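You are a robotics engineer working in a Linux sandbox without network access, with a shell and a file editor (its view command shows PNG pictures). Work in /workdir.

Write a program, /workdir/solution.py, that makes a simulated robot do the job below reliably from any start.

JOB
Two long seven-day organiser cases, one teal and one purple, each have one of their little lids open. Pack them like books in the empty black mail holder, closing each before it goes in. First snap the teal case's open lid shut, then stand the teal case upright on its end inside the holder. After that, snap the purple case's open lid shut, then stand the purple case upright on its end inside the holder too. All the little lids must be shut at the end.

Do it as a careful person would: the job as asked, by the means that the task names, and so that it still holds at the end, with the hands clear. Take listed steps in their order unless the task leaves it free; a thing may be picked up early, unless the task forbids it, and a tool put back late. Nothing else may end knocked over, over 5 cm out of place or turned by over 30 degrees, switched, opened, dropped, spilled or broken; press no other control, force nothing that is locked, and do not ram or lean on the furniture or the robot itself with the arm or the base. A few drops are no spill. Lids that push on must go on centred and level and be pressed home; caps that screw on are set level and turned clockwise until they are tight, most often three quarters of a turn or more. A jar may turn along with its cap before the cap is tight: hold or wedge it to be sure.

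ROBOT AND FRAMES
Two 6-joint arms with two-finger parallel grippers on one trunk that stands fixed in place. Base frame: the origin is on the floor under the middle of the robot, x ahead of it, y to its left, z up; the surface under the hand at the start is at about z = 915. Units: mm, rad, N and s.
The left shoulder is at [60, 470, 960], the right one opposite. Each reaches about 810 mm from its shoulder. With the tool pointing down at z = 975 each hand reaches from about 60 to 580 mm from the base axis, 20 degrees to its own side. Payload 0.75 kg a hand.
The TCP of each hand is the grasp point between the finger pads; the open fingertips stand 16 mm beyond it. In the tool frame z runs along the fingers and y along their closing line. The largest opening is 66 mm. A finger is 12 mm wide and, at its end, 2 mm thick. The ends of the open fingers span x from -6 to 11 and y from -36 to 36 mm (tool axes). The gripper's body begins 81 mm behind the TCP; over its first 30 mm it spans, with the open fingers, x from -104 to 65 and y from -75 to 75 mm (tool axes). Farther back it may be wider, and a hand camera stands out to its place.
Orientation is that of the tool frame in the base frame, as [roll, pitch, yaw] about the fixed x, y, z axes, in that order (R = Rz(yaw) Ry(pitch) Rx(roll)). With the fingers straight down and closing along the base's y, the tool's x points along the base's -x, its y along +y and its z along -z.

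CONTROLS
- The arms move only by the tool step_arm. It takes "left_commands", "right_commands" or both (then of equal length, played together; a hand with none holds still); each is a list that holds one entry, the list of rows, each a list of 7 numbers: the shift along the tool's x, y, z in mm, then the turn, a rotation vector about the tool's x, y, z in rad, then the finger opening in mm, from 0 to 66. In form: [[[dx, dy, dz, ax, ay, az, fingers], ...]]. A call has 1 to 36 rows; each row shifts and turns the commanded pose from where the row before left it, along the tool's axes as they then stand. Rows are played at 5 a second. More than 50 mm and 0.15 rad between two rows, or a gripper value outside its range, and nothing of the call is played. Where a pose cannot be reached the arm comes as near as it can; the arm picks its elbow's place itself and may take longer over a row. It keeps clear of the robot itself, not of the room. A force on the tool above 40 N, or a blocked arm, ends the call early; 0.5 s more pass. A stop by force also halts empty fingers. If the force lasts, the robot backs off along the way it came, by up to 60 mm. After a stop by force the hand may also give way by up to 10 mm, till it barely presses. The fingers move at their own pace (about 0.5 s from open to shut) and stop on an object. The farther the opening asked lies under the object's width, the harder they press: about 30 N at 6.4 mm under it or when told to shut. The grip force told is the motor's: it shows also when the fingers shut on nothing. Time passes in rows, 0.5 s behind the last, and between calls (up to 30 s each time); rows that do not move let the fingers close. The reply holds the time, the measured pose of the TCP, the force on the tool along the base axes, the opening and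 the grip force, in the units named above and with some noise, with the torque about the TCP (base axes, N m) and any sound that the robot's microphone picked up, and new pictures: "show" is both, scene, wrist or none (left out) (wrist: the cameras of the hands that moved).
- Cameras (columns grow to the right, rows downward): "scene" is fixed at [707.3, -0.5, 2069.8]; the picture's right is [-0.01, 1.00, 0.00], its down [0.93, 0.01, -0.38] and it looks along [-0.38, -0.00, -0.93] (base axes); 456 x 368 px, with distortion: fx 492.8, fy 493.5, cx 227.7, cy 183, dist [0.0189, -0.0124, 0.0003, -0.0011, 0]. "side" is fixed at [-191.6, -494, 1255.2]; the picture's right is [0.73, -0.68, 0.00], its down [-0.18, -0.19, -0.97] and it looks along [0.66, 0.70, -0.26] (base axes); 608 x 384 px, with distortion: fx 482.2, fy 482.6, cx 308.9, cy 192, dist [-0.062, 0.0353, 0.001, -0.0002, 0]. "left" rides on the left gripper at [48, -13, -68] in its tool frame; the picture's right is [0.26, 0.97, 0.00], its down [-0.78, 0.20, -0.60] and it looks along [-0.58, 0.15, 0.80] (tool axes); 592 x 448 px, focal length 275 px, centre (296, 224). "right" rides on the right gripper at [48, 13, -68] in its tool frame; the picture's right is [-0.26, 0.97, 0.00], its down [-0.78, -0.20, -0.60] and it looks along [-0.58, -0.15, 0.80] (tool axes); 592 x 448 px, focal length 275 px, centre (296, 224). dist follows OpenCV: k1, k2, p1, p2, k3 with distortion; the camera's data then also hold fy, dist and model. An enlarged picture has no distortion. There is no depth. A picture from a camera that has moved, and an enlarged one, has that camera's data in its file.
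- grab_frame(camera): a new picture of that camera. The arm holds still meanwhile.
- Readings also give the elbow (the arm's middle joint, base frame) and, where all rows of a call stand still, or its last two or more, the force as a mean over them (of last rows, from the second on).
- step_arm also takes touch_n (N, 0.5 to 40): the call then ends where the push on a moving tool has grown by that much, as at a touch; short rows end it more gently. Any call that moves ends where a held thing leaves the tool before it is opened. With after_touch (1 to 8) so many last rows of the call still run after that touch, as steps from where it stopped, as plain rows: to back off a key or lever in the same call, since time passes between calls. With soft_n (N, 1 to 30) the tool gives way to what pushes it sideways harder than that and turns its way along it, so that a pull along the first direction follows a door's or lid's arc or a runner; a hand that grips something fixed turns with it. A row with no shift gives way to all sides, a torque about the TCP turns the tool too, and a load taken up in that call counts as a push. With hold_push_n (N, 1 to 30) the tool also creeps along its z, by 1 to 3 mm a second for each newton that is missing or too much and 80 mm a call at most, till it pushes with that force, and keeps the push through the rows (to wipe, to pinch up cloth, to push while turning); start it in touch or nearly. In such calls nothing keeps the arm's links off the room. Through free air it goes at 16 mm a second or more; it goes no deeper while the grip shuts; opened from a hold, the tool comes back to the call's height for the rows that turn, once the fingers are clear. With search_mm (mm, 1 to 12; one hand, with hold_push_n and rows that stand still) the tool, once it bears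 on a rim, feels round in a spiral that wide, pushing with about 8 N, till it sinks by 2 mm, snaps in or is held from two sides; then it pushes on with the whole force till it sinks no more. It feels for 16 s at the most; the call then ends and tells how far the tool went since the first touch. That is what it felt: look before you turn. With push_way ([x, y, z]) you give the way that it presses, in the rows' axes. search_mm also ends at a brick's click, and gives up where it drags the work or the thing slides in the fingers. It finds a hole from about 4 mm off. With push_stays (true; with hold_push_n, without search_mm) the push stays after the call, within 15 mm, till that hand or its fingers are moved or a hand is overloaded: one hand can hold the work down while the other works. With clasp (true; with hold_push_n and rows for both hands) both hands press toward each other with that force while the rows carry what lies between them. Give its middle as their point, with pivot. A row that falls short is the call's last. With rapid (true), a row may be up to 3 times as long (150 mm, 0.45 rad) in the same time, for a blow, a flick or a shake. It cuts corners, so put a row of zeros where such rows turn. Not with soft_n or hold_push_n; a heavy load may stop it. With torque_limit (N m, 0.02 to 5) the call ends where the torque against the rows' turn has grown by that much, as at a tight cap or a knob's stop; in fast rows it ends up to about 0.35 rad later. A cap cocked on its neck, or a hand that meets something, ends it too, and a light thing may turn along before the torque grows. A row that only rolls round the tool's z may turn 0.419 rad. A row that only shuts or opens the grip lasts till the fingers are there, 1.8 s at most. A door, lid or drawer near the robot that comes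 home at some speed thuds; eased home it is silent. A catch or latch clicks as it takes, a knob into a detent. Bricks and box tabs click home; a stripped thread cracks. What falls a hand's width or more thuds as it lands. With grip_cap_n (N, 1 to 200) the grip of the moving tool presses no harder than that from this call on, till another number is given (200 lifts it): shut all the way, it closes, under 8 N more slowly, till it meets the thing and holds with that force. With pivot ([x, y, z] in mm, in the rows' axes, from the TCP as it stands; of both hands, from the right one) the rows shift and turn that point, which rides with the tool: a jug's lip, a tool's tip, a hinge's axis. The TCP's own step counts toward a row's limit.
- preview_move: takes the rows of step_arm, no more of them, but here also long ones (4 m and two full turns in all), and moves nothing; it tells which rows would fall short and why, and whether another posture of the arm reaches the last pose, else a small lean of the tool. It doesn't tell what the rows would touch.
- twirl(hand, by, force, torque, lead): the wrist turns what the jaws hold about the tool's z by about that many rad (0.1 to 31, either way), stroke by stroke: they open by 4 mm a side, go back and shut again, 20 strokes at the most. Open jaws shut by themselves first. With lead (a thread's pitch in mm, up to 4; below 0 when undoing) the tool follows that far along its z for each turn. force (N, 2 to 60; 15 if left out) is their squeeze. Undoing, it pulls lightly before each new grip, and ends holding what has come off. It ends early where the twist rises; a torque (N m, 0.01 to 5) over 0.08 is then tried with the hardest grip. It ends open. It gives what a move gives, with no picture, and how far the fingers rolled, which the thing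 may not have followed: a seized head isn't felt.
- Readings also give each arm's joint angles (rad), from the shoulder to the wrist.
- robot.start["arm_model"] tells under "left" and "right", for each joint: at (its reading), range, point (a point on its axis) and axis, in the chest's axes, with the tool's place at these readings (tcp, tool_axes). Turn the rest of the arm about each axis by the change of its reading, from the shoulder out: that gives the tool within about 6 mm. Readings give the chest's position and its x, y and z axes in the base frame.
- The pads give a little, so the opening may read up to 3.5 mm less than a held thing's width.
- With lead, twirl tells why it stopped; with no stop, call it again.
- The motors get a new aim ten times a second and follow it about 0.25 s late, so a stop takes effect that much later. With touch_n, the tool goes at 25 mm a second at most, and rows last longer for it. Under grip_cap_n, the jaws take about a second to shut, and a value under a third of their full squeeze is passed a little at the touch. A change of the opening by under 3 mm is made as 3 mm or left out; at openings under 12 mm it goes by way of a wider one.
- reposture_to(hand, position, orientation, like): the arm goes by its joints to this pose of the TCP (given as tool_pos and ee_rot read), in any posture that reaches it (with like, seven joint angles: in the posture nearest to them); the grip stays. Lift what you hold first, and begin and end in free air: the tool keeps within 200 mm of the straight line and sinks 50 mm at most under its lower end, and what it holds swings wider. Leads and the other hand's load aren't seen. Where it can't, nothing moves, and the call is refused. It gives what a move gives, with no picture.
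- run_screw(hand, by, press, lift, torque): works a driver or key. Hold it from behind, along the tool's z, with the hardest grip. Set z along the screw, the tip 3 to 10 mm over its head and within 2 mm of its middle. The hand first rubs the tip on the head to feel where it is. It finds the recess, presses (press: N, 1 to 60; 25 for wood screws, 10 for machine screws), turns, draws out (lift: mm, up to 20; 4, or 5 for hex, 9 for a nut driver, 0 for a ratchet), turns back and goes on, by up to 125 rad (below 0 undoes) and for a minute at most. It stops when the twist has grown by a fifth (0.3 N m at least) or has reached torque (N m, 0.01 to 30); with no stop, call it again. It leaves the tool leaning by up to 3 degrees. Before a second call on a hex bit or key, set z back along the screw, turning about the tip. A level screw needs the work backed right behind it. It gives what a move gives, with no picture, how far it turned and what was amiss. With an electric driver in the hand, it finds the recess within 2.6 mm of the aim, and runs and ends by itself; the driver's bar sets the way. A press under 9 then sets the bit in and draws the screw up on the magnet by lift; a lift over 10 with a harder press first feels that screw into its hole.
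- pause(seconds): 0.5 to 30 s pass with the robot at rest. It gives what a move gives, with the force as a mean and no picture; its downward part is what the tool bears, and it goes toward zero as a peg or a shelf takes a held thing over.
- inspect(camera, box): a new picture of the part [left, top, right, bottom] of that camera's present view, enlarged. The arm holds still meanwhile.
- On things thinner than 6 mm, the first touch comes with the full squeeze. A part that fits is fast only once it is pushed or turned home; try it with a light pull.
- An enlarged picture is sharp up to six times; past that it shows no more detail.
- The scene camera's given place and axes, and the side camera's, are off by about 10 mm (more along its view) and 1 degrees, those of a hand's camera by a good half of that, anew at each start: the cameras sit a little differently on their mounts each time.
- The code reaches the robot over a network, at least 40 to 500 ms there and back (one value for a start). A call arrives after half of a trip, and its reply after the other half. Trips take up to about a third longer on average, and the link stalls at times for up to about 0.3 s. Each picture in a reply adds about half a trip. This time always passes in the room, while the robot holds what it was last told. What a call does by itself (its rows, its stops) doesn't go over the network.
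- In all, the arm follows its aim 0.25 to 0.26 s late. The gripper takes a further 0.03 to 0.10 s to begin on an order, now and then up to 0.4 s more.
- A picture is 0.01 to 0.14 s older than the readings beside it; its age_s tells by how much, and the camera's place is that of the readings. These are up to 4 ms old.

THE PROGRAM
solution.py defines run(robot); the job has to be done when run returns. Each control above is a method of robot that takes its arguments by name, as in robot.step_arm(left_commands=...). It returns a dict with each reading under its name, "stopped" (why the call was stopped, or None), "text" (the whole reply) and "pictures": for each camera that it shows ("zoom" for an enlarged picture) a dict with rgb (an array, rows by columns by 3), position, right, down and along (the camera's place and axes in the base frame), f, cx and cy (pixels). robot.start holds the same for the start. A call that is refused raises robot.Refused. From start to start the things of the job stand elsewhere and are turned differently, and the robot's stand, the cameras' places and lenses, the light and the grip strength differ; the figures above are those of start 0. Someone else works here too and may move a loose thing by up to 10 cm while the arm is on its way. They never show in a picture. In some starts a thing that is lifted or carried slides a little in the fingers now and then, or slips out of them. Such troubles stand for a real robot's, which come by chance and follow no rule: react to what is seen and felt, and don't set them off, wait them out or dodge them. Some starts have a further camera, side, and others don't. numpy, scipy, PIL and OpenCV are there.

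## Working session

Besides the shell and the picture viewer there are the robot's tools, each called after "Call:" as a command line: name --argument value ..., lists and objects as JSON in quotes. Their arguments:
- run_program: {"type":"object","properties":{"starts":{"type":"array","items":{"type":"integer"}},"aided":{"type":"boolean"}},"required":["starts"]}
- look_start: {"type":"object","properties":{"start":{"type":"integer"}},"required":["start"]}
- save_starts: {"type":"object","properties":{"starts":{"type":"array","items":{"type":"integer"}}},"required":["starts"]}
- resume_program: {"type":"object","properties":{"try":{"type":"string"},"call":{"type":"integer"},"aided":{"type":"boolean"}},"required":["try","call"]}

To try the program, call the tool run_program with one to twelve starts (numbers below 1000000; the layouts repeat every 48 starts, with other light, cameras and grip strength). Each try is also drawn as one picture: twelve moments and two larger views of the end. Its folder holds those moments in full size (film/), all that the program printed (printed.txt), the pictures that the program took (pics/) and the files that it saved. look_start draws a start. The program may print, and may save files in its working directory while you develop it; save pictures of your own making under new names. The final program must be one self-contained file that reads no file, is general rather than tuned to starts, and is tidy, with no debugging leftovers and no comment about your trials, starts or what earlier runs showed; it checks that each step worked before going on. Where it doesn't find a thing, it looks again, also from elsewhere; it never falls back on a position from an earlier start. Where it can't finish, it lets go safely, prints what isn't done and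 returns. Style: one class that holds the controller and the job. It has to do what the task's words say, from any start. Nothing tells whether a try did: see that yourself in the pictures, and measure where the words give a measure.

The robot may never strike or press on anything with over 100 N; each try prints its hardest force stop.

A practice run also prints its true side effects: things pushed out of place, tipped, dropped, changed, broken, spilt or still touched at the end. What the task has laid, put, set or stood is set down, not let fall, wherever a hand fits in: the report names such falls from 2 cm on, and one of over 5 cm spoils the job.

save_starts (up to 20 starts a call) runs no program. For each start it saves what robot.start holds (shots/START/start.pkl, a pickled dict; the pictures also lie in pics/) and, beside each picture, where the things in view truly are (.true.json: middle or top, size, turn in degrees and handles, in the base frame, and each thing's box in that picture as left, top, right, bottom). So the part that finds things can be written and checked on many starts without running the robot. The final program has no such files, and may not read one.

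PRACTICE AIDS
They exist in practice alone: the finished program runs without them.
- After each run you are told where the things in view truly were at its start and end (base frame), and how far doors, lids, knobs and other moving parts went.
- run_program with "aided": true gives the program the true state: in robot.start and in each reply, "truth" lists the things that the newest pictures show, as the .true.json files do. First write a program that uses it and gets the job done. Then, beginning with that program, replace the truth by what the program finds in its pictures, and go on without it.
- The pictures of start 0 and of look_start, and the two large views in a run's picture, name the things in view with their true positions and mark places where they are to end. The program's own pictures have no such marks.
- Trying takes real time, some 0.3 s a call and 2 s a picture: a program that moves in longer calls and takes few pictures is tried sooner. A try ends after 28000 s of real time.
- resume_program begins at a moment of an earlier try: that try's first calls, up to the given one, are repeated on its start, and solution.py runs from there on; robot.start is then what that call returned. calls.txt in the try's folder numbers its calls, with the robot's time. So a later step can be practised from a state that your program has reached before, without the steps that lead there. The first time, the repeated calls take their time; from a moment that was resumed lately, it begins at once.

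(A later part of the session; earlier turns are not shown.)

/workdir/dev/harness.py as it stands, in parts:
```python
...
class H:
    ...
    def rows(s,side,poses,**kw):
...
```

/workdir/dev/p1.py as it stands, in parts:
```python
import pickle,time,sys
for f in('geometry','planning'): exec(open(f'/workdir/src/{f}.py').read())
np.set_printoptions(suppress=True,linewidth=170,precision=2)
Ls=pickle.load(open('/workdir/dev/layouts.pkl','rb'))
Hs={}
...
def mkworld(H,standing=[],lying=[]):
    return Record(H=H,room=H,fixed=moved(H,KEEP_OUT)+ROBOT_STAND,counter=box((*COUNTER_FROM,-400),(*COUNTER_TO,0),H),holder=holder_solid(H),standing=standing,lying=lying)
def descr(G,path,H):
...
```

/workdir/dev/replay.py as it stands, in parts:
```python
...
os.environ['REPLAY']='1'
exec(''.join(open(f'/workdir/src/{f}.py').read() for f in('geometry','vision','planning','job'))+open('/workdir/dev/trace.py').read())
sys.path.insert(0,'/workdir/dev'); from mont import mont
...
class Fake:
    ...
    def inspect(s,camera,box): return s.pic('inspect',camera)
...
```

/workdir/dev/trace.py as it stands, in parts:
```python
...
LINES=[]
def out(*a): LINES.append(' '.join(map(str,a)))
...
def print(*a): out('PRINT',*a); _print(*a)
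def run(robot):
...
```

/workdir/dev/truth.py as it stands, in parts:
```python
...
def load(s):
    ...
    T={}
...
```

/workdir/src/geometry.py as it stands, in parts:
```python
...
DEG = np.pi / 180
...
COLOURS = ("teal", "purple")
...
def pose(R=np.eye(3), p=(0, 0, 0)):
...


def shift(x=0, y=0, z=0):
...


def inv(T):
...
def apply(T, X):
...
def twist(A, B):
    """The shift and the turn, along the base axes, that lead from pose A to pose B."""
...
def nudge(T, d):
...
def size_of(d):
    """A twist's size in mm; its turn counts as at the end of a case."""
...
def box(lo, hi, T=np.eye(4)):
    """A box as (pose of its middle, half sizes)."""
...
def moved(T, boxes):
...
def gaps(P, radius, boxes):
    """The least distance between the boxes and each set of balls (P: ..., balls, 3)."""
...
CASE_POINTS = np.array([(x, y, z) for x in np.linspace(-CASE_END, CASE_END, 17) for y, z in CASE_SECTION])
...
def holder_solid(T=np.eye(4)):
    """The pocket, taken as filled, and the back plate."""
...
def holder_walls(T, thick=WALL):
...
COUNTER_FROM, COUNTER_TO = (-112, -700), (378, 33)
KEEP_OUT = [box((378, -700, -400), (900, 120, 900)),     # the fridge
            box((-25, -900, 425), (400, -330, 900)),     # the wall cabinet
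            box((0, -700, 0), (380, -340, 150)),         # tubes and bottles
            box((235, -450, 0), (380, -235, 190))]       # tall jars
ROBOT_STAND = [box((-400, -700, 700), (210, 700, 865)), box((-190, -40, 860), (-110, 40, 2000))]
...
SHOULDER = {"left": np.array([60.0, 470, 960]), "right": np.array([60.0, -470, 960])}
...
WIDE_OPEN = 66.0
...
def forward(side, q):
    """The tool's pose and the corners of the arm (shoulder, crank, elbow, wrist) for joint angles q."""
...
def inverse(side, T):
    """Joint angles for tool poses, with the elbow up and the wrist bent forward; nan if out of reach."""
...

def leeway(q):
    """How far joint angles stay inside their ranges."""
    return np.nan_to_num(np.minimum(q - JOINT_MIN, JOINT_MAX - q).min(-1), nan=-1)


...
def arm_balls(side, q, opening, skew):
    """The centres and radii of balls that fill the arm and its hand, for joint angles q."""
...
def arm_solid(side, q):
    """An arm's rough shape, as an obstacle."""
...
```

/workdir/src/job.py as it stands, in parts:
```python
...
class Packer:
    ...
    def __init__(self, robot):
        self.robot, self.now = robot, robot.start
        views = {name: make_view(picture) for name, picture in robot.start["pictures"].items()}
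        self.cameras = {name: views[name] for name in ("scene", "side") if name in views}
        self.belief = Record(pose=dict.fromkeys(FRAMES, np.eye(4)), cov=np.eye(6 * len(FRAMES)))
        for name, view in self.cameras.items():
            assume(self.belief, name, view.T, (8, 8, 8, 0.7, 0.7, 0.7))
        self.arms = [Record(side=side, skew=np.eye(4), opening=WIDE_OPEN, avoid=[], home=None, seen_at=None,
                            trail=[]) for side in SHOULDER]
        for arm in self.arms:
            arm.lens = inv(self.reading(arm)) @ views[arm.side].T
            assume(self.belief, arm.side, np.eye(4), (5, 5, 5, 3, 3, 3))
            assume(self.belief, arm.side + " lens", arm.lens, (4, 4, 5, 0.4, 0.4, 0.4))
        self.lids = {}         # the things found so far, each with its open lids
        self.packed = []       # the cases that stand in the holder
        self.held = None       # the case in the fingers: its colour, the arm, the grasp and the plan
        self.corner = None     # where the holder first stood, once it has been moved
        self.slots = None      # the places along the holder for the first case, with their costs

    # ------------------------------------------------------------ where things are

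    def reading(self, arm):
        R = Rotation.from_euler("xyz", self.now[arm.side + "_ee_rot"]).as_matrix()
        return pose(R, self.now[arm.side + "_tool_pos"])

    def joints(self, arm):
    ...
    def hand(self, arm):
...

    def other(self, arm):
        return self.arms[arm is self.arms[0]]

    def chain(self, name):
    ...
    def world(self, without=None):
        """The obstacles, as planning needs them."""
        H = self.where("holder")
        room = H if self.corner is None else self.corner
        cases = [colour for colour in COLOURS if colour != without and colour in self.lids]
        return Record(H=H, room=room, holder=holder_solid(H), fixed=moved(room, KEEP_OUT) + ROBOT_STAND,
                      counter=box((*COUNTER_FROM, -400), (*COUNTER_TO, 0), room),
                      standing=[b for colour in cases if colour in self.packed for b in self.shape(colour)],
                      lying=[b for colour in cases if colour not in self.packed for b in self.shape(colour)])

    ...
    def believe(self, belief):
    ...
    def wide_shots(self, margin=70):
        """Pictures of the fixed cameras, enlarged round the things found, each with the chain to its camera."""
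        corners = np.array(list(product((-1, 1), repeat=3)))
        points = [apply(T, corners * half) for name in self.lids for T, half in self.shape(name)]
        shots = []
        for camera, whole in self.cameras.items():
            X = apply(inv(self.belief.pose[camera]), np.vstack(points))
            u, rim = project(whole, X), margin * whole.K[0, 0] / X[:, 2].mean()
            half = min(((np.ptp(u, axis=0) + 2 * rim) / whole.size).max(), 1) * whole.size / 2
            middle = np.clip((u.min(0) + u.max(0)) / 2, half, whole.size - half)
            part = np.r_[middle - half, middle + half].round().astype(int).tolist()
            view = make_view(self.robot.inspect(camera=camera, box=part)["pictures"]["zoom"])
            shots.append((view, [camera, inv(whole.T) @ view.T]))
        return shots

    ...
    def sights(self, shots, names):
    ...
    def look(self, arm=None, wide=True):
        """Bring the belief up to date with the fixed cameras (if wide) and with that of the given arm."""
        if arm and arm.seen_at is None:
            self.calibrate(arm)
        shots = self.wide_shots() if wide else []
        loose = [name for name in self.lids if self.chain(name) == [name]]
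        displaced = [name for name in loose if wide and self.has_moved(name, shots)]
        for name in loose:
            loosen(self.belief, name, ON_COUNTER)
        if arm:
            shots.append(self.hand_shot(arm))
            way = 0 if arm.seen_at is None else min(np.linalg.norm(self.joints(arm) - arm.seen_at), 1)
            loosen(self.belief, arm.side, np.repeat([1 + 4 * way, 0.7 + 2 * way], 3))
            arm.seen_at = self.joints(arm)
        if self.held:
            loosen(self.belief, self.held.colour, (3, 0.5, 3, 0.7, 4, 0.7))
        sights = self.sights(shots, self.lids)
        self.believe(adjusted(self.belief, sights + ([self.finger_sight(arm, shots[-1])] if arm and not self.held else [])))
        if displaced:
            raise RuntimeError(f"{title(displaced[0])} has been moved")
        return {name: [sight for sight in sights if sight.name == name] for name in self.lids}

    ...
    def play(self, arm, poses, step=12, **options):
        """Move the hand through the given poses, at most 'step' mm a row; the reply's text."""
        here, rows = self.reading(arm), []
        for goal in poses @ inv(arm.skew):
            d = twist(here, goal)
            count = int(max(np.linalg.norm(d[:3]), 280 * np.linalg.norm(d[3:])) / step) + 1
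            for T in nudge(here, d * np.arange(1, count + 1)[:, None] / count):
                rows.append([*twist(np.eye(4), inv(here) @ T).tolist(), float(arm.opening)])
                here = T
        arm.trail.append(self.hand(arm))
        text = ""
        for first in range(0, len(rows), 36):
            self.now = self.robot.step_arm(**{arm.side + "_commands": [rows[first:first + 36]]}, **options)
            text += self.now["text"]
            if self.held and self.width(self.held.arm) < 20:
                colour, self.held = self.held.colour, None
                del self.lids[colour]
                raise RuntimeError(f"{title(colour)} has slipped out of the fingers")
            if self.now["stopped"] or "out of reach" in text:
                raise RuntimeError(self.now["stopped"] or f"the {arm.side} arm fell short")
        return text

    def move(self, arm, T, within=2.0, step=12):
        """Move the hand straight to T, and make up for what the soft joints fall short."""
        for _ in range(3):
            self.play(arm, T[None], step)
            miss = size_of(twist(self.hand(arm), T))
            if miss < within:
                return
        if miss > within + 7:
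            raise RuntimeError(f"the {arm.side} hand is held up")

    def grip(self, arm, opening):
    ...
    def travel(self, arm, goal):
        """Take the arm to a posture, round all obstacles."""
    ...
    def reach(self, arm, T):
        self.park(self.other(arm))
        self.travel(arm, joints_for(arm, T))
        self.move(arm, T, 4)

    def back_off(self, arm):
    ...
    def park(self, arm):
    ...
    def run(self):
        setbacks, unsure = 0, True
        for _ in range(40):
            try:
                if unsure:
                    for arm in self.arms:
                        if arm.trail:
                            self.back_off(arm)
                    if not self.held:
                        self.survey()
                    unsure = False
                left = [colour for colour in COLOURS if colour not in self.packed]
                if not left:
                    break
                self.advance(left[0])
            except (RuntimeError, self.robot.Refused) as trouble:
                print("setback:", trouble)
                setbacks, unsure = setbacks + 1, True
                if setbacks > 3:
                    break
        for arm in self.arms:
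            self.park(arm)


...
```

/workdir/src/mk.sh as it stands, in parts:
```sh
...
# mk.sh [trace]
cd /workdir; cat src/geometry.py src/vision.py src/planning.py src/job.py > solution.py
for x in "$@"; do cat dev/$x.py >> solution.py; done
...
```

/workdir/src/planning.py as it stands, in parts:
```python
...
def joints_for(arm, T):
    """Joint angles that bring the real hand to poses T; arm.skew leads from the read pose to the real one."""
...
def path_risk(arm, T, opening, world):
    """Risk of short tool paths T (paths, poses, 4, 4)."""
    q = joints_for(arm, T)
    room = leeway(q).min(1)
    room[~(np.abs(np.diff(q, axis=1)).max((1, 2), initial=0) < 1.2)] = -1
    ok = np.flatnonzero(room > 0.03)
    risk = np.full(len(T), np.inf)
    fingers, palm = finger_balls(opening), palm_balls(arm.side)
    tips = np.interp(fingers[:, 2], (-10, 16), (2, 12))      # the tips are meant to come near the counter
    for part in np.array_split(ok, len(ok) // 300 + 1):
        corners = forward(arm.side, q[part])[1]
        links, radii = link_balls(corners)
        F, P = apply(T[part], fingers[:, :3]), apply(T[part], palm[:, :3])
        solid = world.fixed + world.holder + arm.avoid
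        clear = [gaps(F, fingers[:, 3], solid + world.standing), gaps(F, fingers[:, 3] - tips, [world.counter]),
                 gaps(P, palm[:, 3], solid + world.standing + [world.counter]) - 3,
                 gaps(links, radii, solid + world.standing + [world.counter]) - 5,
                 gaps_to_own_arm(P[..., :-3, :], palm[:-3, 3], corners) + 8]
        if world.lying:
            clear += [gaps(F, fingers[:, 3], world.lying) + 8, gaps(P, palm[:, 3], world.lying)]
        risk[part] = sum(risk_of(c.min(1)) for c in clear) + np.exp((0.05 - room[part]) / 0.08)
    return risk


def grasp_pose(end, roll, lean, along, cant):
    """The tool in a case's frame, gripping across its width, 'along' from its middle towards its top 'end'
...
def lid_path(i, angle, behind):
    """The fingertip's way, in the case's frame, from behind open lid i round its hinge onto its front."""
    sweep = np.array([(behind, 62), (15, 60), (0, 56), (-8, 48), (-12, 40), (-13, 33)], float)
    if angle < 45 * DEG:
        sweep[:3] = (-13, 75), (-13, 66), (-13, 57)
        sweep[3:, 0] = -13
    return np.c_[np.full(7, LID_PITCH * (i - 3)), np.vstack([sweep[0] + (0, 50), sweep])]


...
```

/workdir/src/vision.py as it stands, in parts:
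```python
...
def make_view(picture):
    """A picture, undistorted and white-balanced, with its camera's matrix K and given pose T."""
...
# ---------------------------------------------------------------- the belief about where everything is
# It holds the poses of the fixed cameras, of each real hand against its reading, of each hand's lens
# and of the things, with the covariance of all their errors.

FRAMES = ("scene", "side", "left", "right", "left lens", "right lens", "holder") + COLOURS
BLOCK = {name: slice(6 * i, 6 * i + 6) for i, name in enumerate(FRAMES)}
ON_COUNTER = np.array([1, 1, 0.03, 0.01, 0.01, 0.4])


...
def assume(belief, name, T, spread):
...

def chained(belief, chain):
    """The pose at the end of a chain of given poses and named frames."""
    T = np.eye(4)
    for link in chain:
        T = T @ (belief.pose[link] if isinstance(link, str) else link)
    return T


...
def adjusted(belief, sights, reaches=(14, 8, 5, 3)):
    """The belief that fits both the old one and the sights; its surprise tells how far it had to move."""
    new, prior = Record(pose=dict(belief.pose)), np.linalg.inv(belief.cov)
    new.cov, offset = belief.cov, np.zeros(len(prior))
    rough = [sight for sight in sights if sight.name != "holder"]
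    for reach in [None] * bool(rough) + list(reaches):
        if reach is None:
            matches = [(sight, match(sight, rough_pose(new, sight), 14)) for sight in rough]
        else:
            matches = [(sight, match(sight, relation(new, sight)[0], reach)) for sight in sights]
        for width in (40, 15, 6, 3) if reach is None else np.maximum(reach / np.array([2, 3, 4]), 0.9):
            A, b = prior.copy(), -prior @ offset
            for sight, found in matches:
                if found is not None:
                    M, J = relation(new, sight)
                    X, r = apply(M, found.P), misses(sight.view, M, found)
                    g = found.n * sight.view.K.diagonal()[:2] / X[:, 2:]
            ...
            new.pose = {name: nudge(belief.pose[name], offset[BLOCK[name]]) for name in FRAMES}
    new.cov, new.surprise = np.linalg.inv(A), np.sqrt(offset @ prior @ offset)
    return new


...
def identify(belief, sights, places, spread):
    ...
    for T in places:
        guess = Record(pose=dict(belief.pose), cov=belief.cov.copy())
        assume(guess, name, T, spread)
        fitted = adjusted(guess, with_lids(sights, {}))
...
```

```bash
cd /workdir; cat > dev/calls.py <<'E'
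import pickle,sys,numpy as np
s,log=pickle.load(open(f'/workdir/runs/{sys.argv[1]}/log.pkl','rb'))
np.set_printoptions(suppress=True,linewidth=200,precision=1)
for i in range(int(sys.argv[2])-1,min(int(sys.argv[3]),len(log))):
    m,kw,r=log[i]
    if m=='step_arm':
        side='left' if 'left_commands' in kw else 'right'; rows=np.array(kw[side+'_commands'][0]); t=rows.sum(0)
        print(i+1,side[0],len(rows),'sum',t[:3],np.degrees(t[3:6]),'->',r[side+'_tool_pos'],r[side+'_joint angles'],'F',r[side+'_ft_force'],'w',r[side+'_width'],{k:v for k,v in kw.items() if 'comm' not in k and k!='push_way'} or '',r['stopped'] or '',r.get('heard',''))
    else: print(i+1,m,kw.get('camera'))
E
python dev/calls.py 010_start7 16 28; python dev/calls.py 010_start7 38 50;  python dev/calls.py 010_start7 108 118
```

```text
16 grab_frame right
17 r 2 sum [0. 0. 0.] [0. 0. 0.] -> [497.1, 3.1, 1036.8] [0.991, 0.728, 0.0, 0.731, -0.614, 1.176, 1.466] F [1.6, 3.8, 3.6] w 66.0   
18 grab_frame right
19 inspect scene
20 inspect side
21 grab_frame right
22 r 2 sum [0. 0. 0.] [-0.  0.  0.] -> [497.1, 3.1, 1035.9] [0.991, 0.728, 0.0, 0.733, -0.614, 1.176, 1.466] F [-3.2, -5.9, -2.2] w 0.0   
23 r 2 sum [-0.9  4.1  1.1] [-1.3  0.2  3.2] -> [498.3, 6.3, 1035.8] [0.99, 0.728, 0.0, 0.738, -0.613, 1.154, 1.513] F [-5.8, -6.5, -1.5] w 0.0   
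24 r 5 sum [ 28.2 -18.8  34.9] [-0.3  0.1  0.5] -> [500.1, 9.0, 989.6] [0.986, 0.731, 0.0, 0.885, -0.651, 1.021, 1.63] F [5.4, 11.4, 5.5] w 0.0   
25 r 1 sum [ 0.7 -3.3  1. ] [ 0.1 -0.3 -0.8] -> [499.9, 6.3, 976.5] [0.986, 0.731, 0.0, 0.927, -0.667, 0.998, 1.639] F [11.8, 18.6, 2.3] w 0.0   
26 r 1 sum [-5.9  4.3 -7.8] [-0.5 -0.1  0.4] -> [499.2, 5.1, 975.4] [0.986, 0.731, 0.0, 0.929, -0.665, 1.004, 1.634] F [-1.2, -2.1, -8.0] w 0.0   
27 r 17 sum [-36.   23.8 -44.3] [-0.6 -0.4  0.9] -> [497.4, 4.9, 1038.3] [0.99, 0.709, 0.0, 0.77, -0.616, 1.134, 1.531] F [4.6, 8.3, -4.7] w 0.0   
28 r 2 sum [0. 0. 0.] [-0.  0. -0.] -> [497.2, 3.9, 1042.1] [0.988, 0.707, 0.0, 0.757, -0.613, 1.145, 1.527] F [8.3, 14.3, 1.9] w 66.0   
38 inspect scene
39 inspect side
40 grab_frame right
41 r 2 sum [0. 0. 0.] [0. 0. 0.] -> [501.7, 7.7, 1029.0] [0.984, 0.737, 0.0, 0.744, -0.611, 1.131, 1.522] F [-5.5, -7.9, -3.5] w 0.0   
42 r 1 sum [-3.7  1.9 -7.1] [0.2 0.  0.3] -> [500.7, 6.6, 1033.0] [0.984, 0.737, 0.0, 0.73, -0.604, 1.152, 1.511] F [-9.1, -13.8, -7.7] w 0.0   
43 r 1 sum [-1.5  1.5 -3.5] [-0.3 -0.1  0.4] -> [500.2, 6.7, 1037.6] [0.986, 0.737, 0.0, 0.716, -0.602, 1.161, 1.51] F [-9.5, -15.4, -7.4] w 0.0   
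44 r 5 sum [ 30.2 -20.4  35.2] [-0.1 -0.1 -0. ] -> [500.2, 8.1, 982.6] [0.986, 0.74, 0.0, 0.888, -0.653, 1.025, 1.627] F [12.9, 19.6, 2.2] w 0.0   
45 r 1 sum [-2.7  0.4 -3.6] [-0.5 -0.3 -0.1] -> [499.7, 7.4, 977.7] [0.988, 0.738, 0.0, 0.909, -0.661, 1.009, 1.634] F [16.4, 25.8, 1.2] w 0.0   
46 r 1 sum [-5.7  3.1 -6.6] [-0.5 -0.3  0.4] -> [499.5, 6.5, 984.7] [0.988, 0.724, 0.0, 0.915, -0.663, 1.009, 1.635] F [7.2, 11.7, -4.6] w 0.0   
47 grab_frame right
48 r 1 sum [-0.9  0.3 -2. ] [-0.1  0.1  0.2] -> [498.6, 5.6, 989.0] [0.988, 0.714, 0.0, 0.923, -0.67, 1.007, 1.644] F [17.8, 24.8, 1.8] w 0.0   
49 r 1 sum [ 1.5 -0.4  1.8] [ 0.1  0.5 -0.1] -> [498.0, 6.2, 988.4] [0.988, 0.712, 0.0, 0.925, -0.663, 1.005, 1.637] F [12.2, 19.9, 0.3] w 0.0   
50 r 17 sum [-12.7 -58.2  20.9] [0.2 0.1 0.1] -> [505.6, -45.4, 964.1] [0.916, 0.569, 0.0, 1.262, -0.726, 0.803, 1.726] F [10.4, 15.6, 0.3] w 0.0   
108 r 1 sum [-0.  -0.8  7.5] [-0.5 -0.6  0.3] -> [329.4, -45.3, 930.8] [1.002, 0.527, 0.0, 1.241, 0.01, 1.342, -2.34] F [-9.5, -14.5, -2.3] w 66.0   
109 r 2 sum [0. 0. 0.] [ 0.  0. -0.] -> [330.3, -43.8, 930.4] [1.002, 0.532, 0.0, 1.234, 0.012, 1.342, -2.339] F [-1.1, -1.5, 3.9] w 47.8   
110 r 7 sum [  0.7  -1.6 -50. ] [-0.  0. -0.] -> [329.3, -44.4, 965.2] [1.002, 0.531, 0.0, 1.117, 0.012, 1.485, -2.339] F [-5.0, -8.0, -6.4] w 46.4   
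111 inspect scene
112 inspect side
113 grab_frame right
114 r 3 sum [  7.5   6.2 -70.8] [ 0.1  6.3 -4.3] -> [337.3, -48.7, 1026.9] [1.012, 0.483, 0.0, 0.993, -0.061, 1.599, -2.393] F [1.0, 1.6, -8.7] w 46.2   
115 r 4 sum [55.5 64.4  6.6] [-8.2  9.3 22. ] -> [399.3, -103.7, 1035.1] [0.925, 0.442, 0.0, 1.056, -0.258, 1.566, -2.108] F [15.4, 20.9, 5.6] w 46.2   
116 r 8 sum [-133.8    7.7  -64.7] [ 2.2 -5.2 26. ] -> [260.2, -61.9, 1067.6] [1.204, 0.297, 0.0, 1.162, -0.204, 1.628, -1.384] F [8.6, 20.1, 4.5] w 45.2   
117 r 8 sum [-90.5 101.2 -49.1] [-2.9 -6.4 23.8] -> [115.9, -76.4, 1099.7] [1.48, 0.122, 0.0, 1.29, -0.101, 1.703, -0.686] F [2.8, 17.8, 5.2] w 45.2   
118 r 8 sum [  3.8 123.9 -27. ] [-5.7 -1.3 23.3] -> [-2.5, -130.3, 1119.7] [1.758, -0.031, 0.0, 1.408, -0.007, 1.761, 0.009] F [-2.4, 15.3, 6.8] w 44.8   
```

```bash
cd /workdir; cat > dev/fric.py <<'E'
import sys,pickle
exec(open('/workdir/src/geometry.py').read())
np.set_printoptions(suppress=True,linewidth=220,precision=0)
def series(run):
    s,log=pickle.load(open(f'/workdir/runs/{run}/log.pkl','rb')); cmd={}; out=[]
    rd=lambda r,side: pose(Rotation.from_euler('xyz',r[side+'_ee_rot']).as_matrix(),r[side+'_tool_pos'])
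    for side in SHOULDER: cmd[side]=rd(s,side)
    for i,(m,kw,r) in enumerate(log):
        if m!='step_arm': continue
        side='left' if 'left_commands' in kw else 'right'; rows=np.array(kw[side+'_commands'][0]); Q=[inverse(side,cmd[side])]
        for row in rows: cmd[side]=cmd[side]@pose(Rotation.from_rotvec(row[3:6]).as_matrix(),row[:3]); Q.append(inverse(side,cmd[side]))
        out.append(Record(n=i+1,side=side,Q=np.array(Q),q=np.delete(r[side+'_joint angles'],2),special='hold_push_n' in kw or r['stopped'],w=r[side+'_width'],clock=r['clock']))
    return out
if __name__=='__main__':
    for o in series(sys.argv[1]):
        if int(sys.argv[2])<=o.n<=int(sys.argv[3]): print(o.n,o.side[0],len(o.Q)-1,'P' if o.special else ' ',f'{o.clock:.1f}','dcmd',1000*(o.Q[-1]-o.Q[0]),'  meas-cmd',1000*(o.q-o.Q[-1]))
E
python dev/fric.py 010_start7 5 51
```

```text
5 l 11   10.4 dcmd [ 462. -326.  431.   -1. -110. -553.]   meas-cmd [  6.  25. -14. -10.  13.  13.]
6 l 10   12.9 dcmd [ 423. -325.  407.   -2. -112. -512.]   meas-cmd [ 17.  16.  -5. -18.   4.  22.]
7 r 8   15.2 dcmd [ 470.  -47.   33.   -0.    9. -462.]   meas-cmd [ 4. 20.  2. -7. -3. 11.]
8 r 7   17.1 dcmd [ 414.  -62.   26.    1.   11. -407.]   meas-cmd [  7.  28. -10. -15.   1.  11.]
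11 r 10   27.3 dcmd [-371.  347. -305. -293. -286.  735.]   meas-cmd [ 7. -5.  3. -4. 10. -5.]
12 r 10   29.8 dcmd [-366.  372. -331. -322. -274.  752.]   meas-cmd [  5.  -4.  -1.   7.  14. -12.]
13 r 2   30.8 dcmd [-25.  53. -33.  -2. -37. -11.]   meas-cmd [  3.   5. -20.   8.  23. -13.]
14 r 1   31.5 dcmd [  2. -10.  19.  -2.  -9.   3.]   meas-cmd [  1.  18. -37.   9.  21. -11.]
15 r 2   32.7 dcmd [0. 0. 0. 0. 0. 0.]   meas-cmd [  1.  18. -26.   0.  14.  -4.]
17 r 2   34.0 dcmd [0. 0. 0. 0. 0. 0.]   meas-cmd [  1.  18. -25.   6.  14.  -9.]
22 r 2   42.2 dcmd [0. 0. 0. 0. 0. 0.]   meas-cmd [  1.  18. -23.   6.  14.  -9.]
23 r 2   43.1 dcmd [ -3.   1.  -2.   7. -24.  51.]   meas-cmd [  4.  16. -16.   1.  16. -13.]
24 r 5   44.7 dcmd [  -2.   -2.  166.  -52. -139.  118.]   meas-cmd [  2.  21. -35.  15.  21. -14.]
25 r 1   45.6 dcmd [  0.  -9.  25. -12. -10.   2.]   meas-cmd [  2.  30. -18.  11.   9.  -7.]
26 r 1   46.3 dcmd [  1. -11. -12.   6.  10.  -7.]   meas-cmd [ 1. 41. -4.  7.  5. -5.]
27 r 17   50.3 dcmd [   2.  -19. -166.   53.  138. -106.]   meas-cmd [ 3. 38.  3.  3. -3. -1.]
28 r 2   51.6 dcmd [ 0.  0.  0.  0. -0.  0.]   meas-cmd [  1.  36. -10.   6.   8.  -5.]
29 r 2   52.6 dcmd [ 25. -57.  45. -10.  25.  13.]   meas-cmd [ -3.  40. -12.   5.  -2.  -6.]
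30 r 10   55.3 dcmd [ 381. -335.  292.  303.  312. -763.]   meas-cmd [  2.  30.  -4. -12.  -2.   6.]
31 r 10   57.9 dcmd [ 359. -339.  300.  327.  300. -783.]   meas-cmd [  6.  27.  -8. -13.  -6.  10.]
34 r 10   67.9 dcmd [-374.  353. -298. -296. -307.  760.]   meas-cmd [  3. -13.  13.  -0.   4.  -8.]
35 r 10   70.5 dcmd [-367.  388. -342. -322. -288.  779.]   meas-cmd [  3. -10.   9.   8.   8. -11.]
36 r 2   71.4 dcmd [-27.  57. -40.   0. -35. -11.]   meas-cmd [ 2. -4. -5.  4. 18. -5.]
37 r 1   72.2 dcmd [  0. -11.  21.   4. -15.  -6.]   meas-cmd [  0.   9. -19.   2.  16.  -1.]
41 r 2   78.4 dcmd [0. 0. 0. 0. 0. 0.]   meas-cmd [ 0.  9. -1.  2.  2. -1.]
42 r 1   79.1 dcmd [  2.  -4. -21.   6.  24.  -8.]   meas-cmd [-2. 13.  6.  3. -1. -4.]
43 r 1   79.9 dcmd [ 2. -6.  0. -1.  1.  5.]   meas-cmd [ -2.  19.  -8.   6.   7. -10.]
44 r 5   81.4 dcmd [   1.   -9.  187.  -60. -145.  122.]   meas-cmd [ -3.  31. -23.  15.  16. -15.]
45 r 1   82.3 dcmd [  0. -15.  18.  -8. -10.   5.]   meas-cmd [ -2.  44. -20.  16.  10. -13.]
46 r 1   83.1 dcmd [  0. -13.  -3.   0.   5.  -1.]   meas-cmd [ -2.  43. -11.  13.   5. -11.]
48 r 1   84.3 dcmd [-0. -6.  5.  3. -1.  1.]   meas-cmd [-2. 40. -8.  3.  5. -3.]
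49 r 1   85.1 dcmd [-2.  4. -4. 10. -1. -8.]   meas-cmd [ 0. 34. -2. -0.  3. -2.]
50 r 17   89.1 dcmd [ -75. -137.  346.  -69. -204.   97.]   meas-cmd [  3.  27. -11.   6.   6. -10.]
51 r 8 P 91.2 dcmd [0. 0. 0. 0. 0. 0.]   meas-cmd [  3.  23.  20. -53. -50.  63.]
```

```bash
cd /workdir; python - <<'E'
import pickle,numpy as np
exec(open('/workdir/src/geometry.py').read())
np.set_printoptions(suppress=True,linewidth=200,precision=1)
for run in('010_start7','009_start22'):
    s,log=pickle.load(open(f'/workdir/runs/{run}/log.pkl','rb'))
    rd=lambda r,side: pose(Rotation.from_euler('xyz',r[side+'_ee_rot']).as_matrix(),r[side+'_tool_pos'])
    cam=lambda p: pose(np.c_[p['right'],p['down'],p['along']],p['position'])
    lens=inv(rd(s,'right'))@cam(s['pictures']['right']); last=s; D=[]
    for i,(m,kw,r) in enumerate(log):
        if m=='step_arm': last=r
        elif kw['camera']=='right':
            d=twist(rd(last,'right'),cam(r['pictures']['right'])@inv(lens)); D.append(np.linalg.norm(d[:3])); k=r
    print(np.array(D))
print({a:b for a,b in k.items() if a not in('pictures','truth')}); print([a for a in log[18][2]])
E
```

```text
[1.4 1.4 1.7 2.1 1.4 1.6 1.3 0.5 0.4 2.1 1.6 1.  2.3 2.4 2.4]
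[2.  2.3 2.2 2.3 2.5 0.4 0.6 0.5 0.6 1.3 0.6 0.8 1.  0.7 0.9 0.7 2.  2.2 2.4 1.9 2.1 2.  3.  1.9 2.1]
{'stopped': None, 'text': 'taken', 'taken': ''}
['stopped', 'text', 'clock', 'left_tool_pos', 'left_ee_rot', 'left_ft_force', 'left_moment', 'left_width', 'left_grip_force', 'left_joint angles', 'left_elbow', 'right_tool_pos', 'right_ee_rot', 'right_ft_force', 'right_moment', 'right_width', 'right_grip_force', 'right_joint angles', 'right_elbow', "right joints allow a turn about the tool's z of", 'chest position', 'chest axes', 'truth', 'pictures']
```

```bash
cd /workdir; python - <<'E'
def sub(path,pairs):
    s=open(path).read()
    for a,b in pairs:
        assert s.count(a)==1,(path,s.count(a),a)
        s=s.replace(a,b)
    open(path,'w').write(s)
open('/workdir/dev/sub.py','w').write('''def sub(path,pairs):
    path='/workdir/src/'+path+'.py' if '/' not in path else path
    s=open(path).read()
    for a,b in pairs:
        assert s.count(a)==1,(path,s.count(a),a)
        s=s.replace(a,b)
    open(path,'w').write(s)
''')
sub('src/geometry.py',[('''def leeway(q):''','''def tool_jacobian(side, q):
    """How the tool shifts and turns, along its own axes, as each joint (column) turns."""
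    T = forward(side, q + 1e-4 * np.eye(7, 6))[0]
    return np.transpose([twist(np.eye(4), inv(T[6]) @ turned) for turned in T[:6]]) / 1e-4


def leeway(q):''')])
sub('src/vision.py',[('''# It holds the poses of the fixed cameras, of each real hand against its reading, of each hand's lens
# and of the things, with the covariance of all their errors.

FRAMES = ("scene", "side", "left", "right", "left lens", "right lens", "holder") + COLOURS
BLOCK = {name: slice(6 * i, 6 * i + 6) for i, name in enumerate(FRAMES)}
''','''# It holds the poses of the fixed cameras, of each real hand against its reading, of each hand's lens
# and of the things, and each arm's true joint angles less their readings, with the covariance of all errors.

FRAMES = ("scene", "side", "left", "right", "left lens", "right lens", "holder") + COLOURS
OFFSETS = ("left joints", "right joints")
BLOCK = {name: slice(6 * i, 6 * i + 6) for i, name in enumerate(FRAMES + OFFSETS)}
'''),
('''def chained(belief, chain):''','''def blank_belief():
    return Record(pose=dict.fromkeys(FRAMES, np.eye(4)), offsets=dict.fromkeys(OFFSETS, np.zeros(6)),
                  cov=np.diag(np.repeat([1, (1.3 * DEG) ** 2], (6 * len(FRAMES), 6 * len(OFFSETS)))))


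def copy_of(belief):
    return Record(pose=dict(belief.pose), offsets=dict(belief.offsets), cov=belief.cov.copy())


def carry_over(belief, side, change):
    """Let a hand's error follow its joints' offsets to a posture in which the tool's jacobian differs by 'change'."""
    F = np.eye(len(belief.cov))
    F[BLOCK[side], BLOCK[side + " joints"]] = change
    belief.pose[side] = nudge(belief.pose[side], change @ belief.offsets[side + " joints"])
    belief.cov = F @ belief.cov @ F.T


def chained(belief, chain):'''),
('''    new, prior = Record(pose=dict(belief.pose)), np.linalg.inv(belief.cov)
    new.cov, offset = belief.cov, np.zeros(len(prior))
''','''    new, prior, offset = copy_of(belief), np.linalg.inv(belief.cov), np.zeros(len(belief.cov))
'''),
('''    new.cov, new.surprise =''','''    new.offsets = {name: belief.offsets[name] + offset[BLOCK[name]] for name in OFFSETS}
    new.cov, new.surprise ='''),
('''        guess = Record(pose=dict(belief.pose), cov=belief.cov.copy())
''','''        guess = copy_of(belief)
'''),
])
E
grep -n "skew" src/job.py
```

```text
15:        self.arms = [Record(side=side, skew=np.eye(4), opening=WIDE_OPEN, avoid=[], home=None, seen_at=None,
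40:        return self.reading(arm) @ arm.skew
76:            arm.skew = belief.pose[arm.side]
102:        balls = [arm_balls(arm.side, self.joints(arm), self.width(arm), arm.skew) for arm in self.arms]
210:        for goal in poses @ inv(arm.skew):
259:                self.play(arm, forward(arm.side, part)[0] @ arm.skew, 40)
```

```bash
cd /workdir; python - <<'E'
import sys; sys.path.insert(0,'dev')
from sub import sub
sub('job',[
('''        self.belief = Record(pose=dict.fromkeys(FRAMES, np.eye(4)), cov=np.eye(6 * len(FRAMES)))
''','''        self.belief = blank_belief()
'''),
('''        self.arms = [Record(side=side, skew=np.eye(4), opening=WIDE_OPEN, avoid=[], home=None, seen_at=None,
                            trail=[]) for side in SHOULDER]
''','''        self.arms = [Record(side=side, skew=np.eye(4), jacobian=np.zeros((6, 6)), opening=WIDE_OPEN, avoid=[],
                            home=None, seen_at=None, trail=[]) for side in SHOULDER]
'''),
('''            assume(self.belief, arm.side, np.eye(4), (5, 5, 5, 3, 3, 3))
''','''            assume(self.belief, arm.side, np.eye(4), (3, 3, 3, 1.5, 1.5, 4))
'''),
('''        self.slots = None      # the places along the holder for the first case, with their costs
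''','''        self.slots = None      # the places along the holder for the first case, with their costs
        self.aim = None        # the pose that a hand last went for
        self.shunned = []      # such poses that led to a setback
        self.update(robot.start)
'''),
('''    def reading(self, arm):''','''    def update(self, reply):
        """Take in a reply's readings."""
        self.now = reply
        for arm in self.arms:
            before, arm.jacobian = arm.jacobian, tool_jacobian(arm.side, self.joints(arm))
            carry_over(self.belief, arm.side, arm.jacobian - before)
        self.believe(self.belief)
        return reply

    def reading(self, arm):'''),
('''    def other(self, arm):''','''    def reading_for(self, arm, T):
        """What the readings will be when the real hand is at T."""
        q = joints_for(arm, T)
        change = tool_jacobian(arm.side, q) - arm.jacobian if np.isfinite(q).all() else np.zeros((6, 6))
        return T @ inv(nudge(arm.skew, change @ self.belief.offsets[arm.side + " joints"]))

    def other(self, arm):'''),
('''room), 
''' if 0 else '''                      counter=box((*COUNTER_FROM, -400), (*COUNTER_TO, 0), room),
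''','''                      counter=box((*COUNTER_FROM, -400), (*COUNTER_TO, 0), room), shunned=self.shunned,
'''),
('''make_view(self.robot.inspect(camera=camera, box=part)["pictures"]["zoom"])''','''make_view(self.update(self.robot.inspect(camera=camera, box=part))["pictures"]["zoom"])'''),
('''np.repeat([1 + 4 * way, 0.7 + 2 * way], 3)''','''np.repeat([1 + 2 * way, 0.7 + way], 3)'''),
('''        for goal in poses @ inv(arm.skew):
            d = twist(here, goal)
''','''        for goal in poses:
            d = twist(here, self.reading_for(arm, goal))
'''),
('''            self.now = self.robot.step_arm(**{arm.side + "_commands": [rows[first:first + 36]]}, **options)
''','''            self.update(self.robot.step_arm(**{arm.side + "_commands": [rows[first:first + 36]]}, **options))
'''),
('''        """Move the hand straight to T, and make up for what the soft joints fall short."""
        for _ in range(3):
            self.play(arm, T[None], step)
            miss = size_of(twist(self.hand(arm), T))
            if miss < within:
                return
        if miss > within + 7:
            raise RuntimeError(f"the {arm.side} hand is held up")
''','''        """Move the hand straight to T; make up for what the soft joints fall short, doubly for those that stick."""
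        aim = T
        for attempt in range(7):
            before = self.joints(arm)
            self.play(arm, np.array([aim, aim]), step)
            miss = size_of(twist(self.hand(arm), T))
            if miss < within + max(attempt - 1, 0):
                return
            goal, q = joints_for(arm, T), self.joints(arm)
            extra = np.clip(goal - q, -0.008, 0.008) * (np.abs(q - before) < 0.0015)
            aim = forward(arm.side, goal + extra)[0] @ arm.skew if np.isfinite(goal).all() else T
        raise RuntimeError(f"the {arm.side} hand is held up")
'''),
('''forward(arm.side, part)[0] @ arm.skew, 40)''','''forward(arm.side, part)[0] @ mover.skew, 40)'''),
('''        self.park(self.other(arm))
        self.travel(arm, joints_for(arm, T))
''','''        self.park(self.other(arm))
        self.aim = T
        self.travel(arm, joints_for(arm, T))
'''),
('''                setbacks, unsure = setbacks + 1, True
                if setbacks > 3:
''','''                if self.aim is not None:
                    self.shunned.append(self.aim)
                setbacks, unsure, self.aim = setbacks + 1, True, None
                if setbacks > 4:
'''),
])
sub('planning',[
('''    return risk


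def grasp_pose''','''    for S in world.shunned:
        alike = np.einsum("...ij,ij", T[..., :3, :3], S[:3, :3]) > 2.96
        risk += 2 * (alike & (np.linalg.norm(T[..., :3, 3] - S[:3, 3], axis=-1) < 25)).any(1)
    return risk


def grasp_pose'''),
('''        sweep[:3] = (-13, 75), (-13, 66), (-13, 57)
        sweep[3:, 0] = -13
''','''        sweep[:3, 1] = 75, 66, 57
        sweep[:, 0] = -17
'''),
])
s=open('dev/p1.py').read().replace("standing=standing,lying=lying)","standing=standing,lying=lying,shunned=[])"); open('dev/p1.py','w').write(s)
E
cat > dev/mock.py <<'E'
# kinematic mock with oracle vision: mock.py [v] layouts...
import sys,os,pickle,time
os.environ['REPLAY']='1'
exec(''.join(open(f'/workdir/src/{f}.py').read() for f in('geometry','vision','planning','job'))+open('/workdir/dev/trace.py').read())
Ls=pickle.load(open('/workdir/dev/layouts.pkl','rb'))
class Mock:
    class Refused(Exception): pass
    def __init__(s,k):
        s.start=pickle.load(open(f'/workdir/shots/{k}/start.pkl','rb')); s.O=dict(Ls[k]['O']); s.lids={'teal':{3:70*DEG},'purple':{5:70*DEG},'holder':{}}
        s.now={a:b for a,b in s.start.items() if a!='pictures'}; s.held=None; s.room=s.O['holder']; s.low={}; s.n=0; s.truth={}; s.rows=0
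        s.T={a:pose(Rotation.from_euler('xyz',s.now[a+'_ee_rot']).as_matrix(),s.now[a+'_tool_pos']) for a in SHOULDER}
    def note(s,k,g):
        if g<s.low.get(k,(8,))[0]: s.low[k]=(round(float(g)),s.n)
    def step_arm(s,left_commands=None,right_commands=None,hold_push_n=None,push_way=None):
        a='left' if left_commands else 'right'; rows=np.array((left_commands or right_commands)[0]); text=''; s.n+=1; r=s.now=dict(s.now); r['stopped']=None
        assert len(rows)<=36 and np.linalg.norm(rows[:,:3],axis=1).max()<=50 and np.linalg.norm(rows[:,3:6],axis=1).max()<=0.15
        r['clock']+=0.2*len(rows)+0.8
        for row in rows:
            T=s.T[a]@pose(Rotation.from_rotvec(row[3:6]).as_matrix(),row[:3]); q=inverse(a,T)
            if not leeway(q)>-0.1: text='out of reach'; break
            s.T[a]=T; r[a+'_joint angles']=np.insert(q,2,0)
            if row[6]<10 and not s.held:
                r[a+'_width']=0
                for c in COLOURS:
                    p=apply(inv(s.O[c]),T[:3,3])
                    if abs(p[0])<119 and abs(p[1])<20 and 0<p[2]<40 and s.now[a+'_width']!=0 or abs(p[0])<119 and abs(p[1])<20 and 0<p[2]<34: s.held=(a,c,inv(T)@s.O[c]); r[a+'_width']=49
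            elif row[6]>=10:
                r[a+'_width']=row[6]
                if s.held and s.held[0]==a: s.held=None
            if s.held and s.held[0]==a: s.O[s.held[1]]=T@s.held[2]
            P,rad=arm_balls(a,q,r[a+'_width'],np.eye(4)); o='left' if a=='right' else 'right'
            for k,b in dict(holder=holder_solid(s.O['holder']),room=moved(s.room,KEEP_OUT)+ROBOT_STAND,arm=arm_solid(o,np.delete(r[o+'_joint angles'],2))).items():
                s.note(k,gaps(P,rad,b))
                if s.held and s.held[0]==a: s.note('case-'+k,gaps(apply(s.O[s.held[1]],CASE_POINTS),0,holder_walls(s.O['holder']) if k=='holder' else b))
        if hold_push_n and s.held:
            d=shift(z=915+4*bool(abs(s.O[s.held[1]][2,0])>0.7)-apply(s.O[s.held[1]],CASE_POINTS)[:,2].min()); s.T[a]=d@s.T[a]; s.O[s.held[1]]=d@s.O[s.held[1]]; r[a+'_joint angles']=np.insert(inverse(a,s.T[a]),2,0)
        elif hold_push_n:
            text='click'; s.lids[min(COLOURS,key=lambda c: abs(apply(inv(s.O[c]),s.T[a][:3,3])[1]))]={}
        r[a+'_tool_pos']=s.T[a][:3,3]; r[a+'_ee_rot']=Rotation.from_matrix(s.T[a][:3,:3]).as_euler('xyz'); r['text']=text
        return r
class Oracle(Packer):
    def wide_shots(s,*a): return []
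    whole_shots=wide_shots
    def find(s,name,shots): s.belief.pose[name]=inv(chained(s.belief,s.chain(name)[:-1]))@s.robot.O[name]; s.lids[name]=dict(s.robot.lids[name])
    def has_moved(s,*a): return False
    def confirm(s,*a): pass
    def look(s,arm=None,*a,**k):
        if not s.held:
            for n in s.lids: s.find(n,[])
        return {n:[Record(name=n)] for n in s.lids}
def read_lids(belief,sights,angles=0): return dict(CUR.lids[sights[0].name])
if __name__=='__main__':
    V='v' in sys.argv; _pt=plan_travel
    def plan_travel(*a):
        t=time.time(); w=_pt(*a); TT.append(time.time()-t)
        if w is None: pickle.dump(a,open(f'/tmp/way_{k}_{CUR.n}.pkl','wb'))
        return w
    _print0=_print; _print=lambda *a: None
    for k in [int(a) for a in sys.argv[1:] if a!='v'] or sorted(Ls):
        CUR=Mock(k); t=time.time(); LINES.clear(); TT=[]; p=Oracle(CUR)
        try: p.run()
        except Exception: out('PRINT '+traceback.format_exc()[-300:])
        if V: _print0('\n'.join(l for l in LINES if 'press' not in l))
        risks=[l.split('risk ')[1].split()[0]+l.split()[2][0]+'M'*('goal' in l) for l in LINES if 'risk' in l]
        _print0(k,len(p.packed),f"t={CUR.now['clock']:.0f} cpu {time.time()-t:.0f} travel {sum(TT):.0f}",' '.join(risks),CUR.low,sorted({l[6:].replace('setback: ','') for l in LINES if l.startswith('PRINT')}) or '',flush=True)
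E
export OMP_NUM_THREADS=1 OPENBLAS_NUM_THREADS=1; (timeout 500 python dev/mock.py 7 22 > /tmp/ma.txt 2>&1 &) ; timeout 500 python dev/mock.py 12 16 ; cat /tmp/ma.txt
```

```text
12 2 t=246 cpu 16 travel 5 1.3l 6.7lM 4.5l 0.6l 6.1rM 4.6r {'case-holder': (3, 117)} 
16 2 t=293 cpu 17 travel 3 0.2l 6.5lM 4.6l 0.4r 7.7rM 6.2lM 4.5l {} 
<string>:1228: UserWarning: Gimbal lock detected. Setting third angle to zero since it is not possible to uniquely determine all angles.
<string>:1244: UserWarning: Gimbal lock detected. Setting third angle to zero since it is not possible to uniquely determine all angles.
<string>:1239: UserWarning: Gimbal lock detected. Setting third angle to zero since it is not possible to uniquely determine all angles.
<string>:1362: UserWarning: Gimbal lock detected. Setting third angle to zero since it is not possible to uniquely determine all angles.
<string>:1257: UserWarning: Gimbal lock detected. Setting third angle to zero since it is not possible to uniquely determine all angles.
7 2 t=183 cpu 6 travel 1 1.2r 4.1rM 2.1r 1.0r 0.7r {'case-holder': (8, 51)} 
22 2 t=165 cpu 8 travel 2 0.1r 0.8r 0.3r 0.6r {'room': (6, 5)} <string>:1257: UserWarning: Gimbal lock detected. Setting third angle to zero since it is not possible to uniquely determine all angles.
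<string>:1228: UserWarning: Gimbal lock detected. Setting third angle to zero since it is not possible to uniquely determine all angles.
<string>:1244: UserWarning: Gimbal lock detected. Setting third angle to zero since it is not possible to uniquely determine all angles.
<string>:1239: UserWarning: Gimbal lock detected. Setting third angle to zero since it is not possible to uniquely determine all angles.
<string>:1362: UserWarning: Gimbal lock detected. Setting third angle to zero since it is not possible to uniquely determine all angles.
```

```bash
cd /workdir; cat > dev/mockall.sh <<'E'
#!/bin/bash
export OMP_NUM_THREADS=1 OPENBLAS_NUM_THREADS=1; cd /workdir; rm -f /tmp/way_*.pkl
L=$(python -c "import pickle;print(*sorted(pickle.load(open('dev/layouts.pkl','rb'))))"); [ $# -gt 0 ] && L="$@"
echo $L | tr ' ' '\n' | xargs -P2 -n3 timeout 400 python -W ignore dev/mock.py > /tmp/mock.txt 2>&1; sort -n /tmp/mock.txt | cut -c1-250
E
chmod +x dev/mockall.sh; dev/mockall.sh
```

```text
                        ~~~~^^^^^^^^^^^^^^^^^^^^^^^^^^^^^^^^^^^^^^
                        ~~~~^^^^^^^^^^^^^^^^^^^^^^^^^^^^^^^^^^^^^^
                        ~~~~^^^^^^^^^^^^^^^^^^^^^^^^^^^^^^^^^^^^^^
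    CUR=Mock(k); t=time.time(); LINES.clear(); TT=[]; p=Oracle(CUR)
    CUR=Mock(k); t=time.time(); LINES.clear(); TT=[]; p=Oracle(CUR)
    CUR=Mock(k); t=time.time(); LINES.clear(); TT=[]; p=Oracle(CUR)
    s.start=pickle.load(open(f'/workdir/shots/{k}/start.pkl','rb')); s.O=dict(Ls[k]['O']); s.lids={'teal':{3:70*DEG},'purple':{5:70*DEG},'holder':{}}
    s.start=pickle.load(open(f'/workdir/shots/{k}/start.pkl','rb')); s.O=dict(Ls[k]['O']); s.lids={'teal':{3:70*DEG},'purple':{5:70*DEG},'holder':{}}
    s.start=pickle.load(open(f'/workdir/shots/{k}/start.pkl','rb')); s.O=dict(Ls[k]['O']); s.lids={'teal':{3:70*DEG},'purple':{5:70*DEG},'holder':{}}
  File "/workdir/dev/mock.py", line 60, in <module>
  File "/workdir/dev/mock.py", line 60, in <module>
  File "/workdir/dev/mock.py", line 60, in <module>
  File "/workdir/dev/mock.py", line 9, in __init__
  File "/workdir/dev/mock.py", line 9, in __init__
  File "/workdir/dev/mock.py", line 9, in __init__
0 2 t=162 cpu 13 travel 1 0.1r 1.3r 0.1r 0.5r {} 
FileNotFoundError: [Errno 2] No such file or directory: '/workdir/shots/30/start.pkl'
FileNotFoundError: [Errno 2] No such file or directory: '/workdir/shots/37/start.pkl'
FileNotFoundError: [Errno 2] No such file or directory: '/workdir/shots/6/start.pkl'
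Traceback (most recent call last):
Traceback (most recent call last):
Traceback (most recent call last):
1 0 t=55 cpu 21 travel 2 1.7r 2802.1lM 2802.1lM 2802.1lM 2802.1lM 2802.1lM {} ['there is no safe grasp on the teal case']
2 2 t=205 cpu 13 travel 2 2.4l 8.1lM 3.3l 0.4r 6.8r {'case-holder': (5, 91), 'holder': (3, 99)} 
3 0 t=8 cpu 1 travel 0  {} ['ost recent call last):\n  File "/workdir/dev/mock.py", line 61, in <module>\n    try: p.run()\n         ~~~~~^^\n  File "<string>", line 1441, in run\n  File "<string>", line 1282, in park\n  File "<string>", line 1257, i
4 2 t=157 cpu 10 travel 2 0.5l 3.2r 0.1r 1.8r {} 
5 2 t=296 cpu 28 travel 5 8.2l 4.5lM 2.8l 2.5r 6.1rM 4.5lM 2.8l {'holder': (6, 16)} 
9 2 t=187 cpu 13 travel 1 0.2r 4.0rM 0.8r 0.3r 0.9r {} 
10 2 t=213 cpu 14 travel 5 5.6l 6.0lM 3.6l 1.4l 1.1r {} 
11 2 t=213 cpu 19 travel 6 0.2l 5.9lM 2.0r 3.0l 8.4r {'case-holder': (3, 99)} 
12 2 t=246 cpu 19 travel 6 1.3l 6.7lM 4.5l 0.6l 6.1rM 4.6r {'case-holder': (3, 117)} 
13 2 t=159 cpu 11 travel 1 0.2r 1.7r 0.2r 0.5r {} 
14 2 t=162 cpu 9 travel 1 0.7r 0.8r -0.1r 0.6r {} 
15 0 t=9 cpu 0 travel 0  {} ['ost recent call last):\n  File "/workdir/dev/mock.py", line 61, in <module>\n    try: p.run()\n         ~~~~~^^\n  File "<string>", line 1441, in run\n  File "<string>", line 1282, in park\n  File "<string>", line 1257, 
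16 2 t=293 cpu 22 travel 4 0.2l 6.5lM 4.6l 0.4r 7.7rM 6.2lM 4.5l {} 
17 1 t=217 cpu 90 travel 75 0.7l 6.0lM 2.2l 4.5l 5.7rM 4.2lM {} ['there is no clear way for the left arm']
18 2 t=165 cpu 10 travel 2 0.6r 0.9r -0.0r 0.7r {} 
19 2 t=205 cpu 14 travel 3 2.0l 6.2lM 4.5l 3.1l 5.0r {'case-holder': (3, 97)} 
20 2 t=156 cpu 11 travel 1 1.5r 1.0r 0.0r 0.5r {} 
21 2 t=157 cpu 14 travel 2 1.4r 1.1r -0.1r 0.5r {} 
22 2 t=165 cpu 16 travel 3 0.1r 0.8r 0.3r 0.6r {'room': (6, 5)} 
23 2 t=225 cpu 19 travel 4 5.8l 6.0lM 3.0l 0.4r 3.6r {'holder': (6, 17), 'case-holder': (7, 96)} 
24 2 t=239 cpu 31 travel 7 2.7l 13.9lM 6.7lM 4.7r 0.1r 1.7r {'case-holder': (5, 76)} 
25 2 t=162 cpu 15 travel 3 1.5r 1.2r 0.3r 0.7r {} 
26 0 t=71 cpu 82 travel 75 0.6l 4.4lM {} ['there is no clear way for the left arm']
27 2 t=192 cpu 22 travel 3 0.3r 7.5rM 0.7r 1.7r 0.7r {} 
28 0 t=18 cpu 1 travel 1  {} ['st recent call last):\n  File "/workdir/dev/mock.py", line 61, in <module>\n    try: p.run()\n         ~~~~~^^\n  File "<string>", line 1441, in run\n  File "<string>", line 1282, in park\n  File "<string>", line 1257, 
29 2 t=152 cpu 17 travel 3 0.1r 1.0r 0.1r 0.8r {} 
33 2 t=237 cpu 23 travel 4 22.5l 5.0lM 3.1l 6.7l 3.2rM 1.7r {'holder': (2, 19)} 
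34 2 t=153 cpu 12 travel 2 0.3r 3.2r 0.1r 1.4r {} 
35 2 t=154 cpu 14 travel 2 0.0r 0.7r 1.7r 1.2r {} 
36 2 t=161 cpu 15 travel 2 0.1r 0.7r 0.2r 0.8r {} 
39 2 t=160 cpu 18 travel 6 2.1r 3.6r 0.2r 1.3r {} 
40 2 t=267 cpu 28 travel 8 2.7l 7.2lM 5.4l 1.1r 6.7lM 4.5l {} 
41 2 t=162 cpu 15 travel 2 0.1r 0.8r 0.3r 0.8r {} 
43 2 t=150 cpu 11 travel 2 0.3r 1.6r 0.2r 0.5r {} 
44 2 t=166 cpu 15 travel 2 0.1r 0.8r 0.5r 0.9r {} 
45 2 t=190 cpu 30 travel 6 0.8r 3.4r 0.4r 9.4rM 8.0r {} 
47 2 t=141 cpu 12 travel 2 0.1r 1.1r 0.1r 0.7r {} 
```

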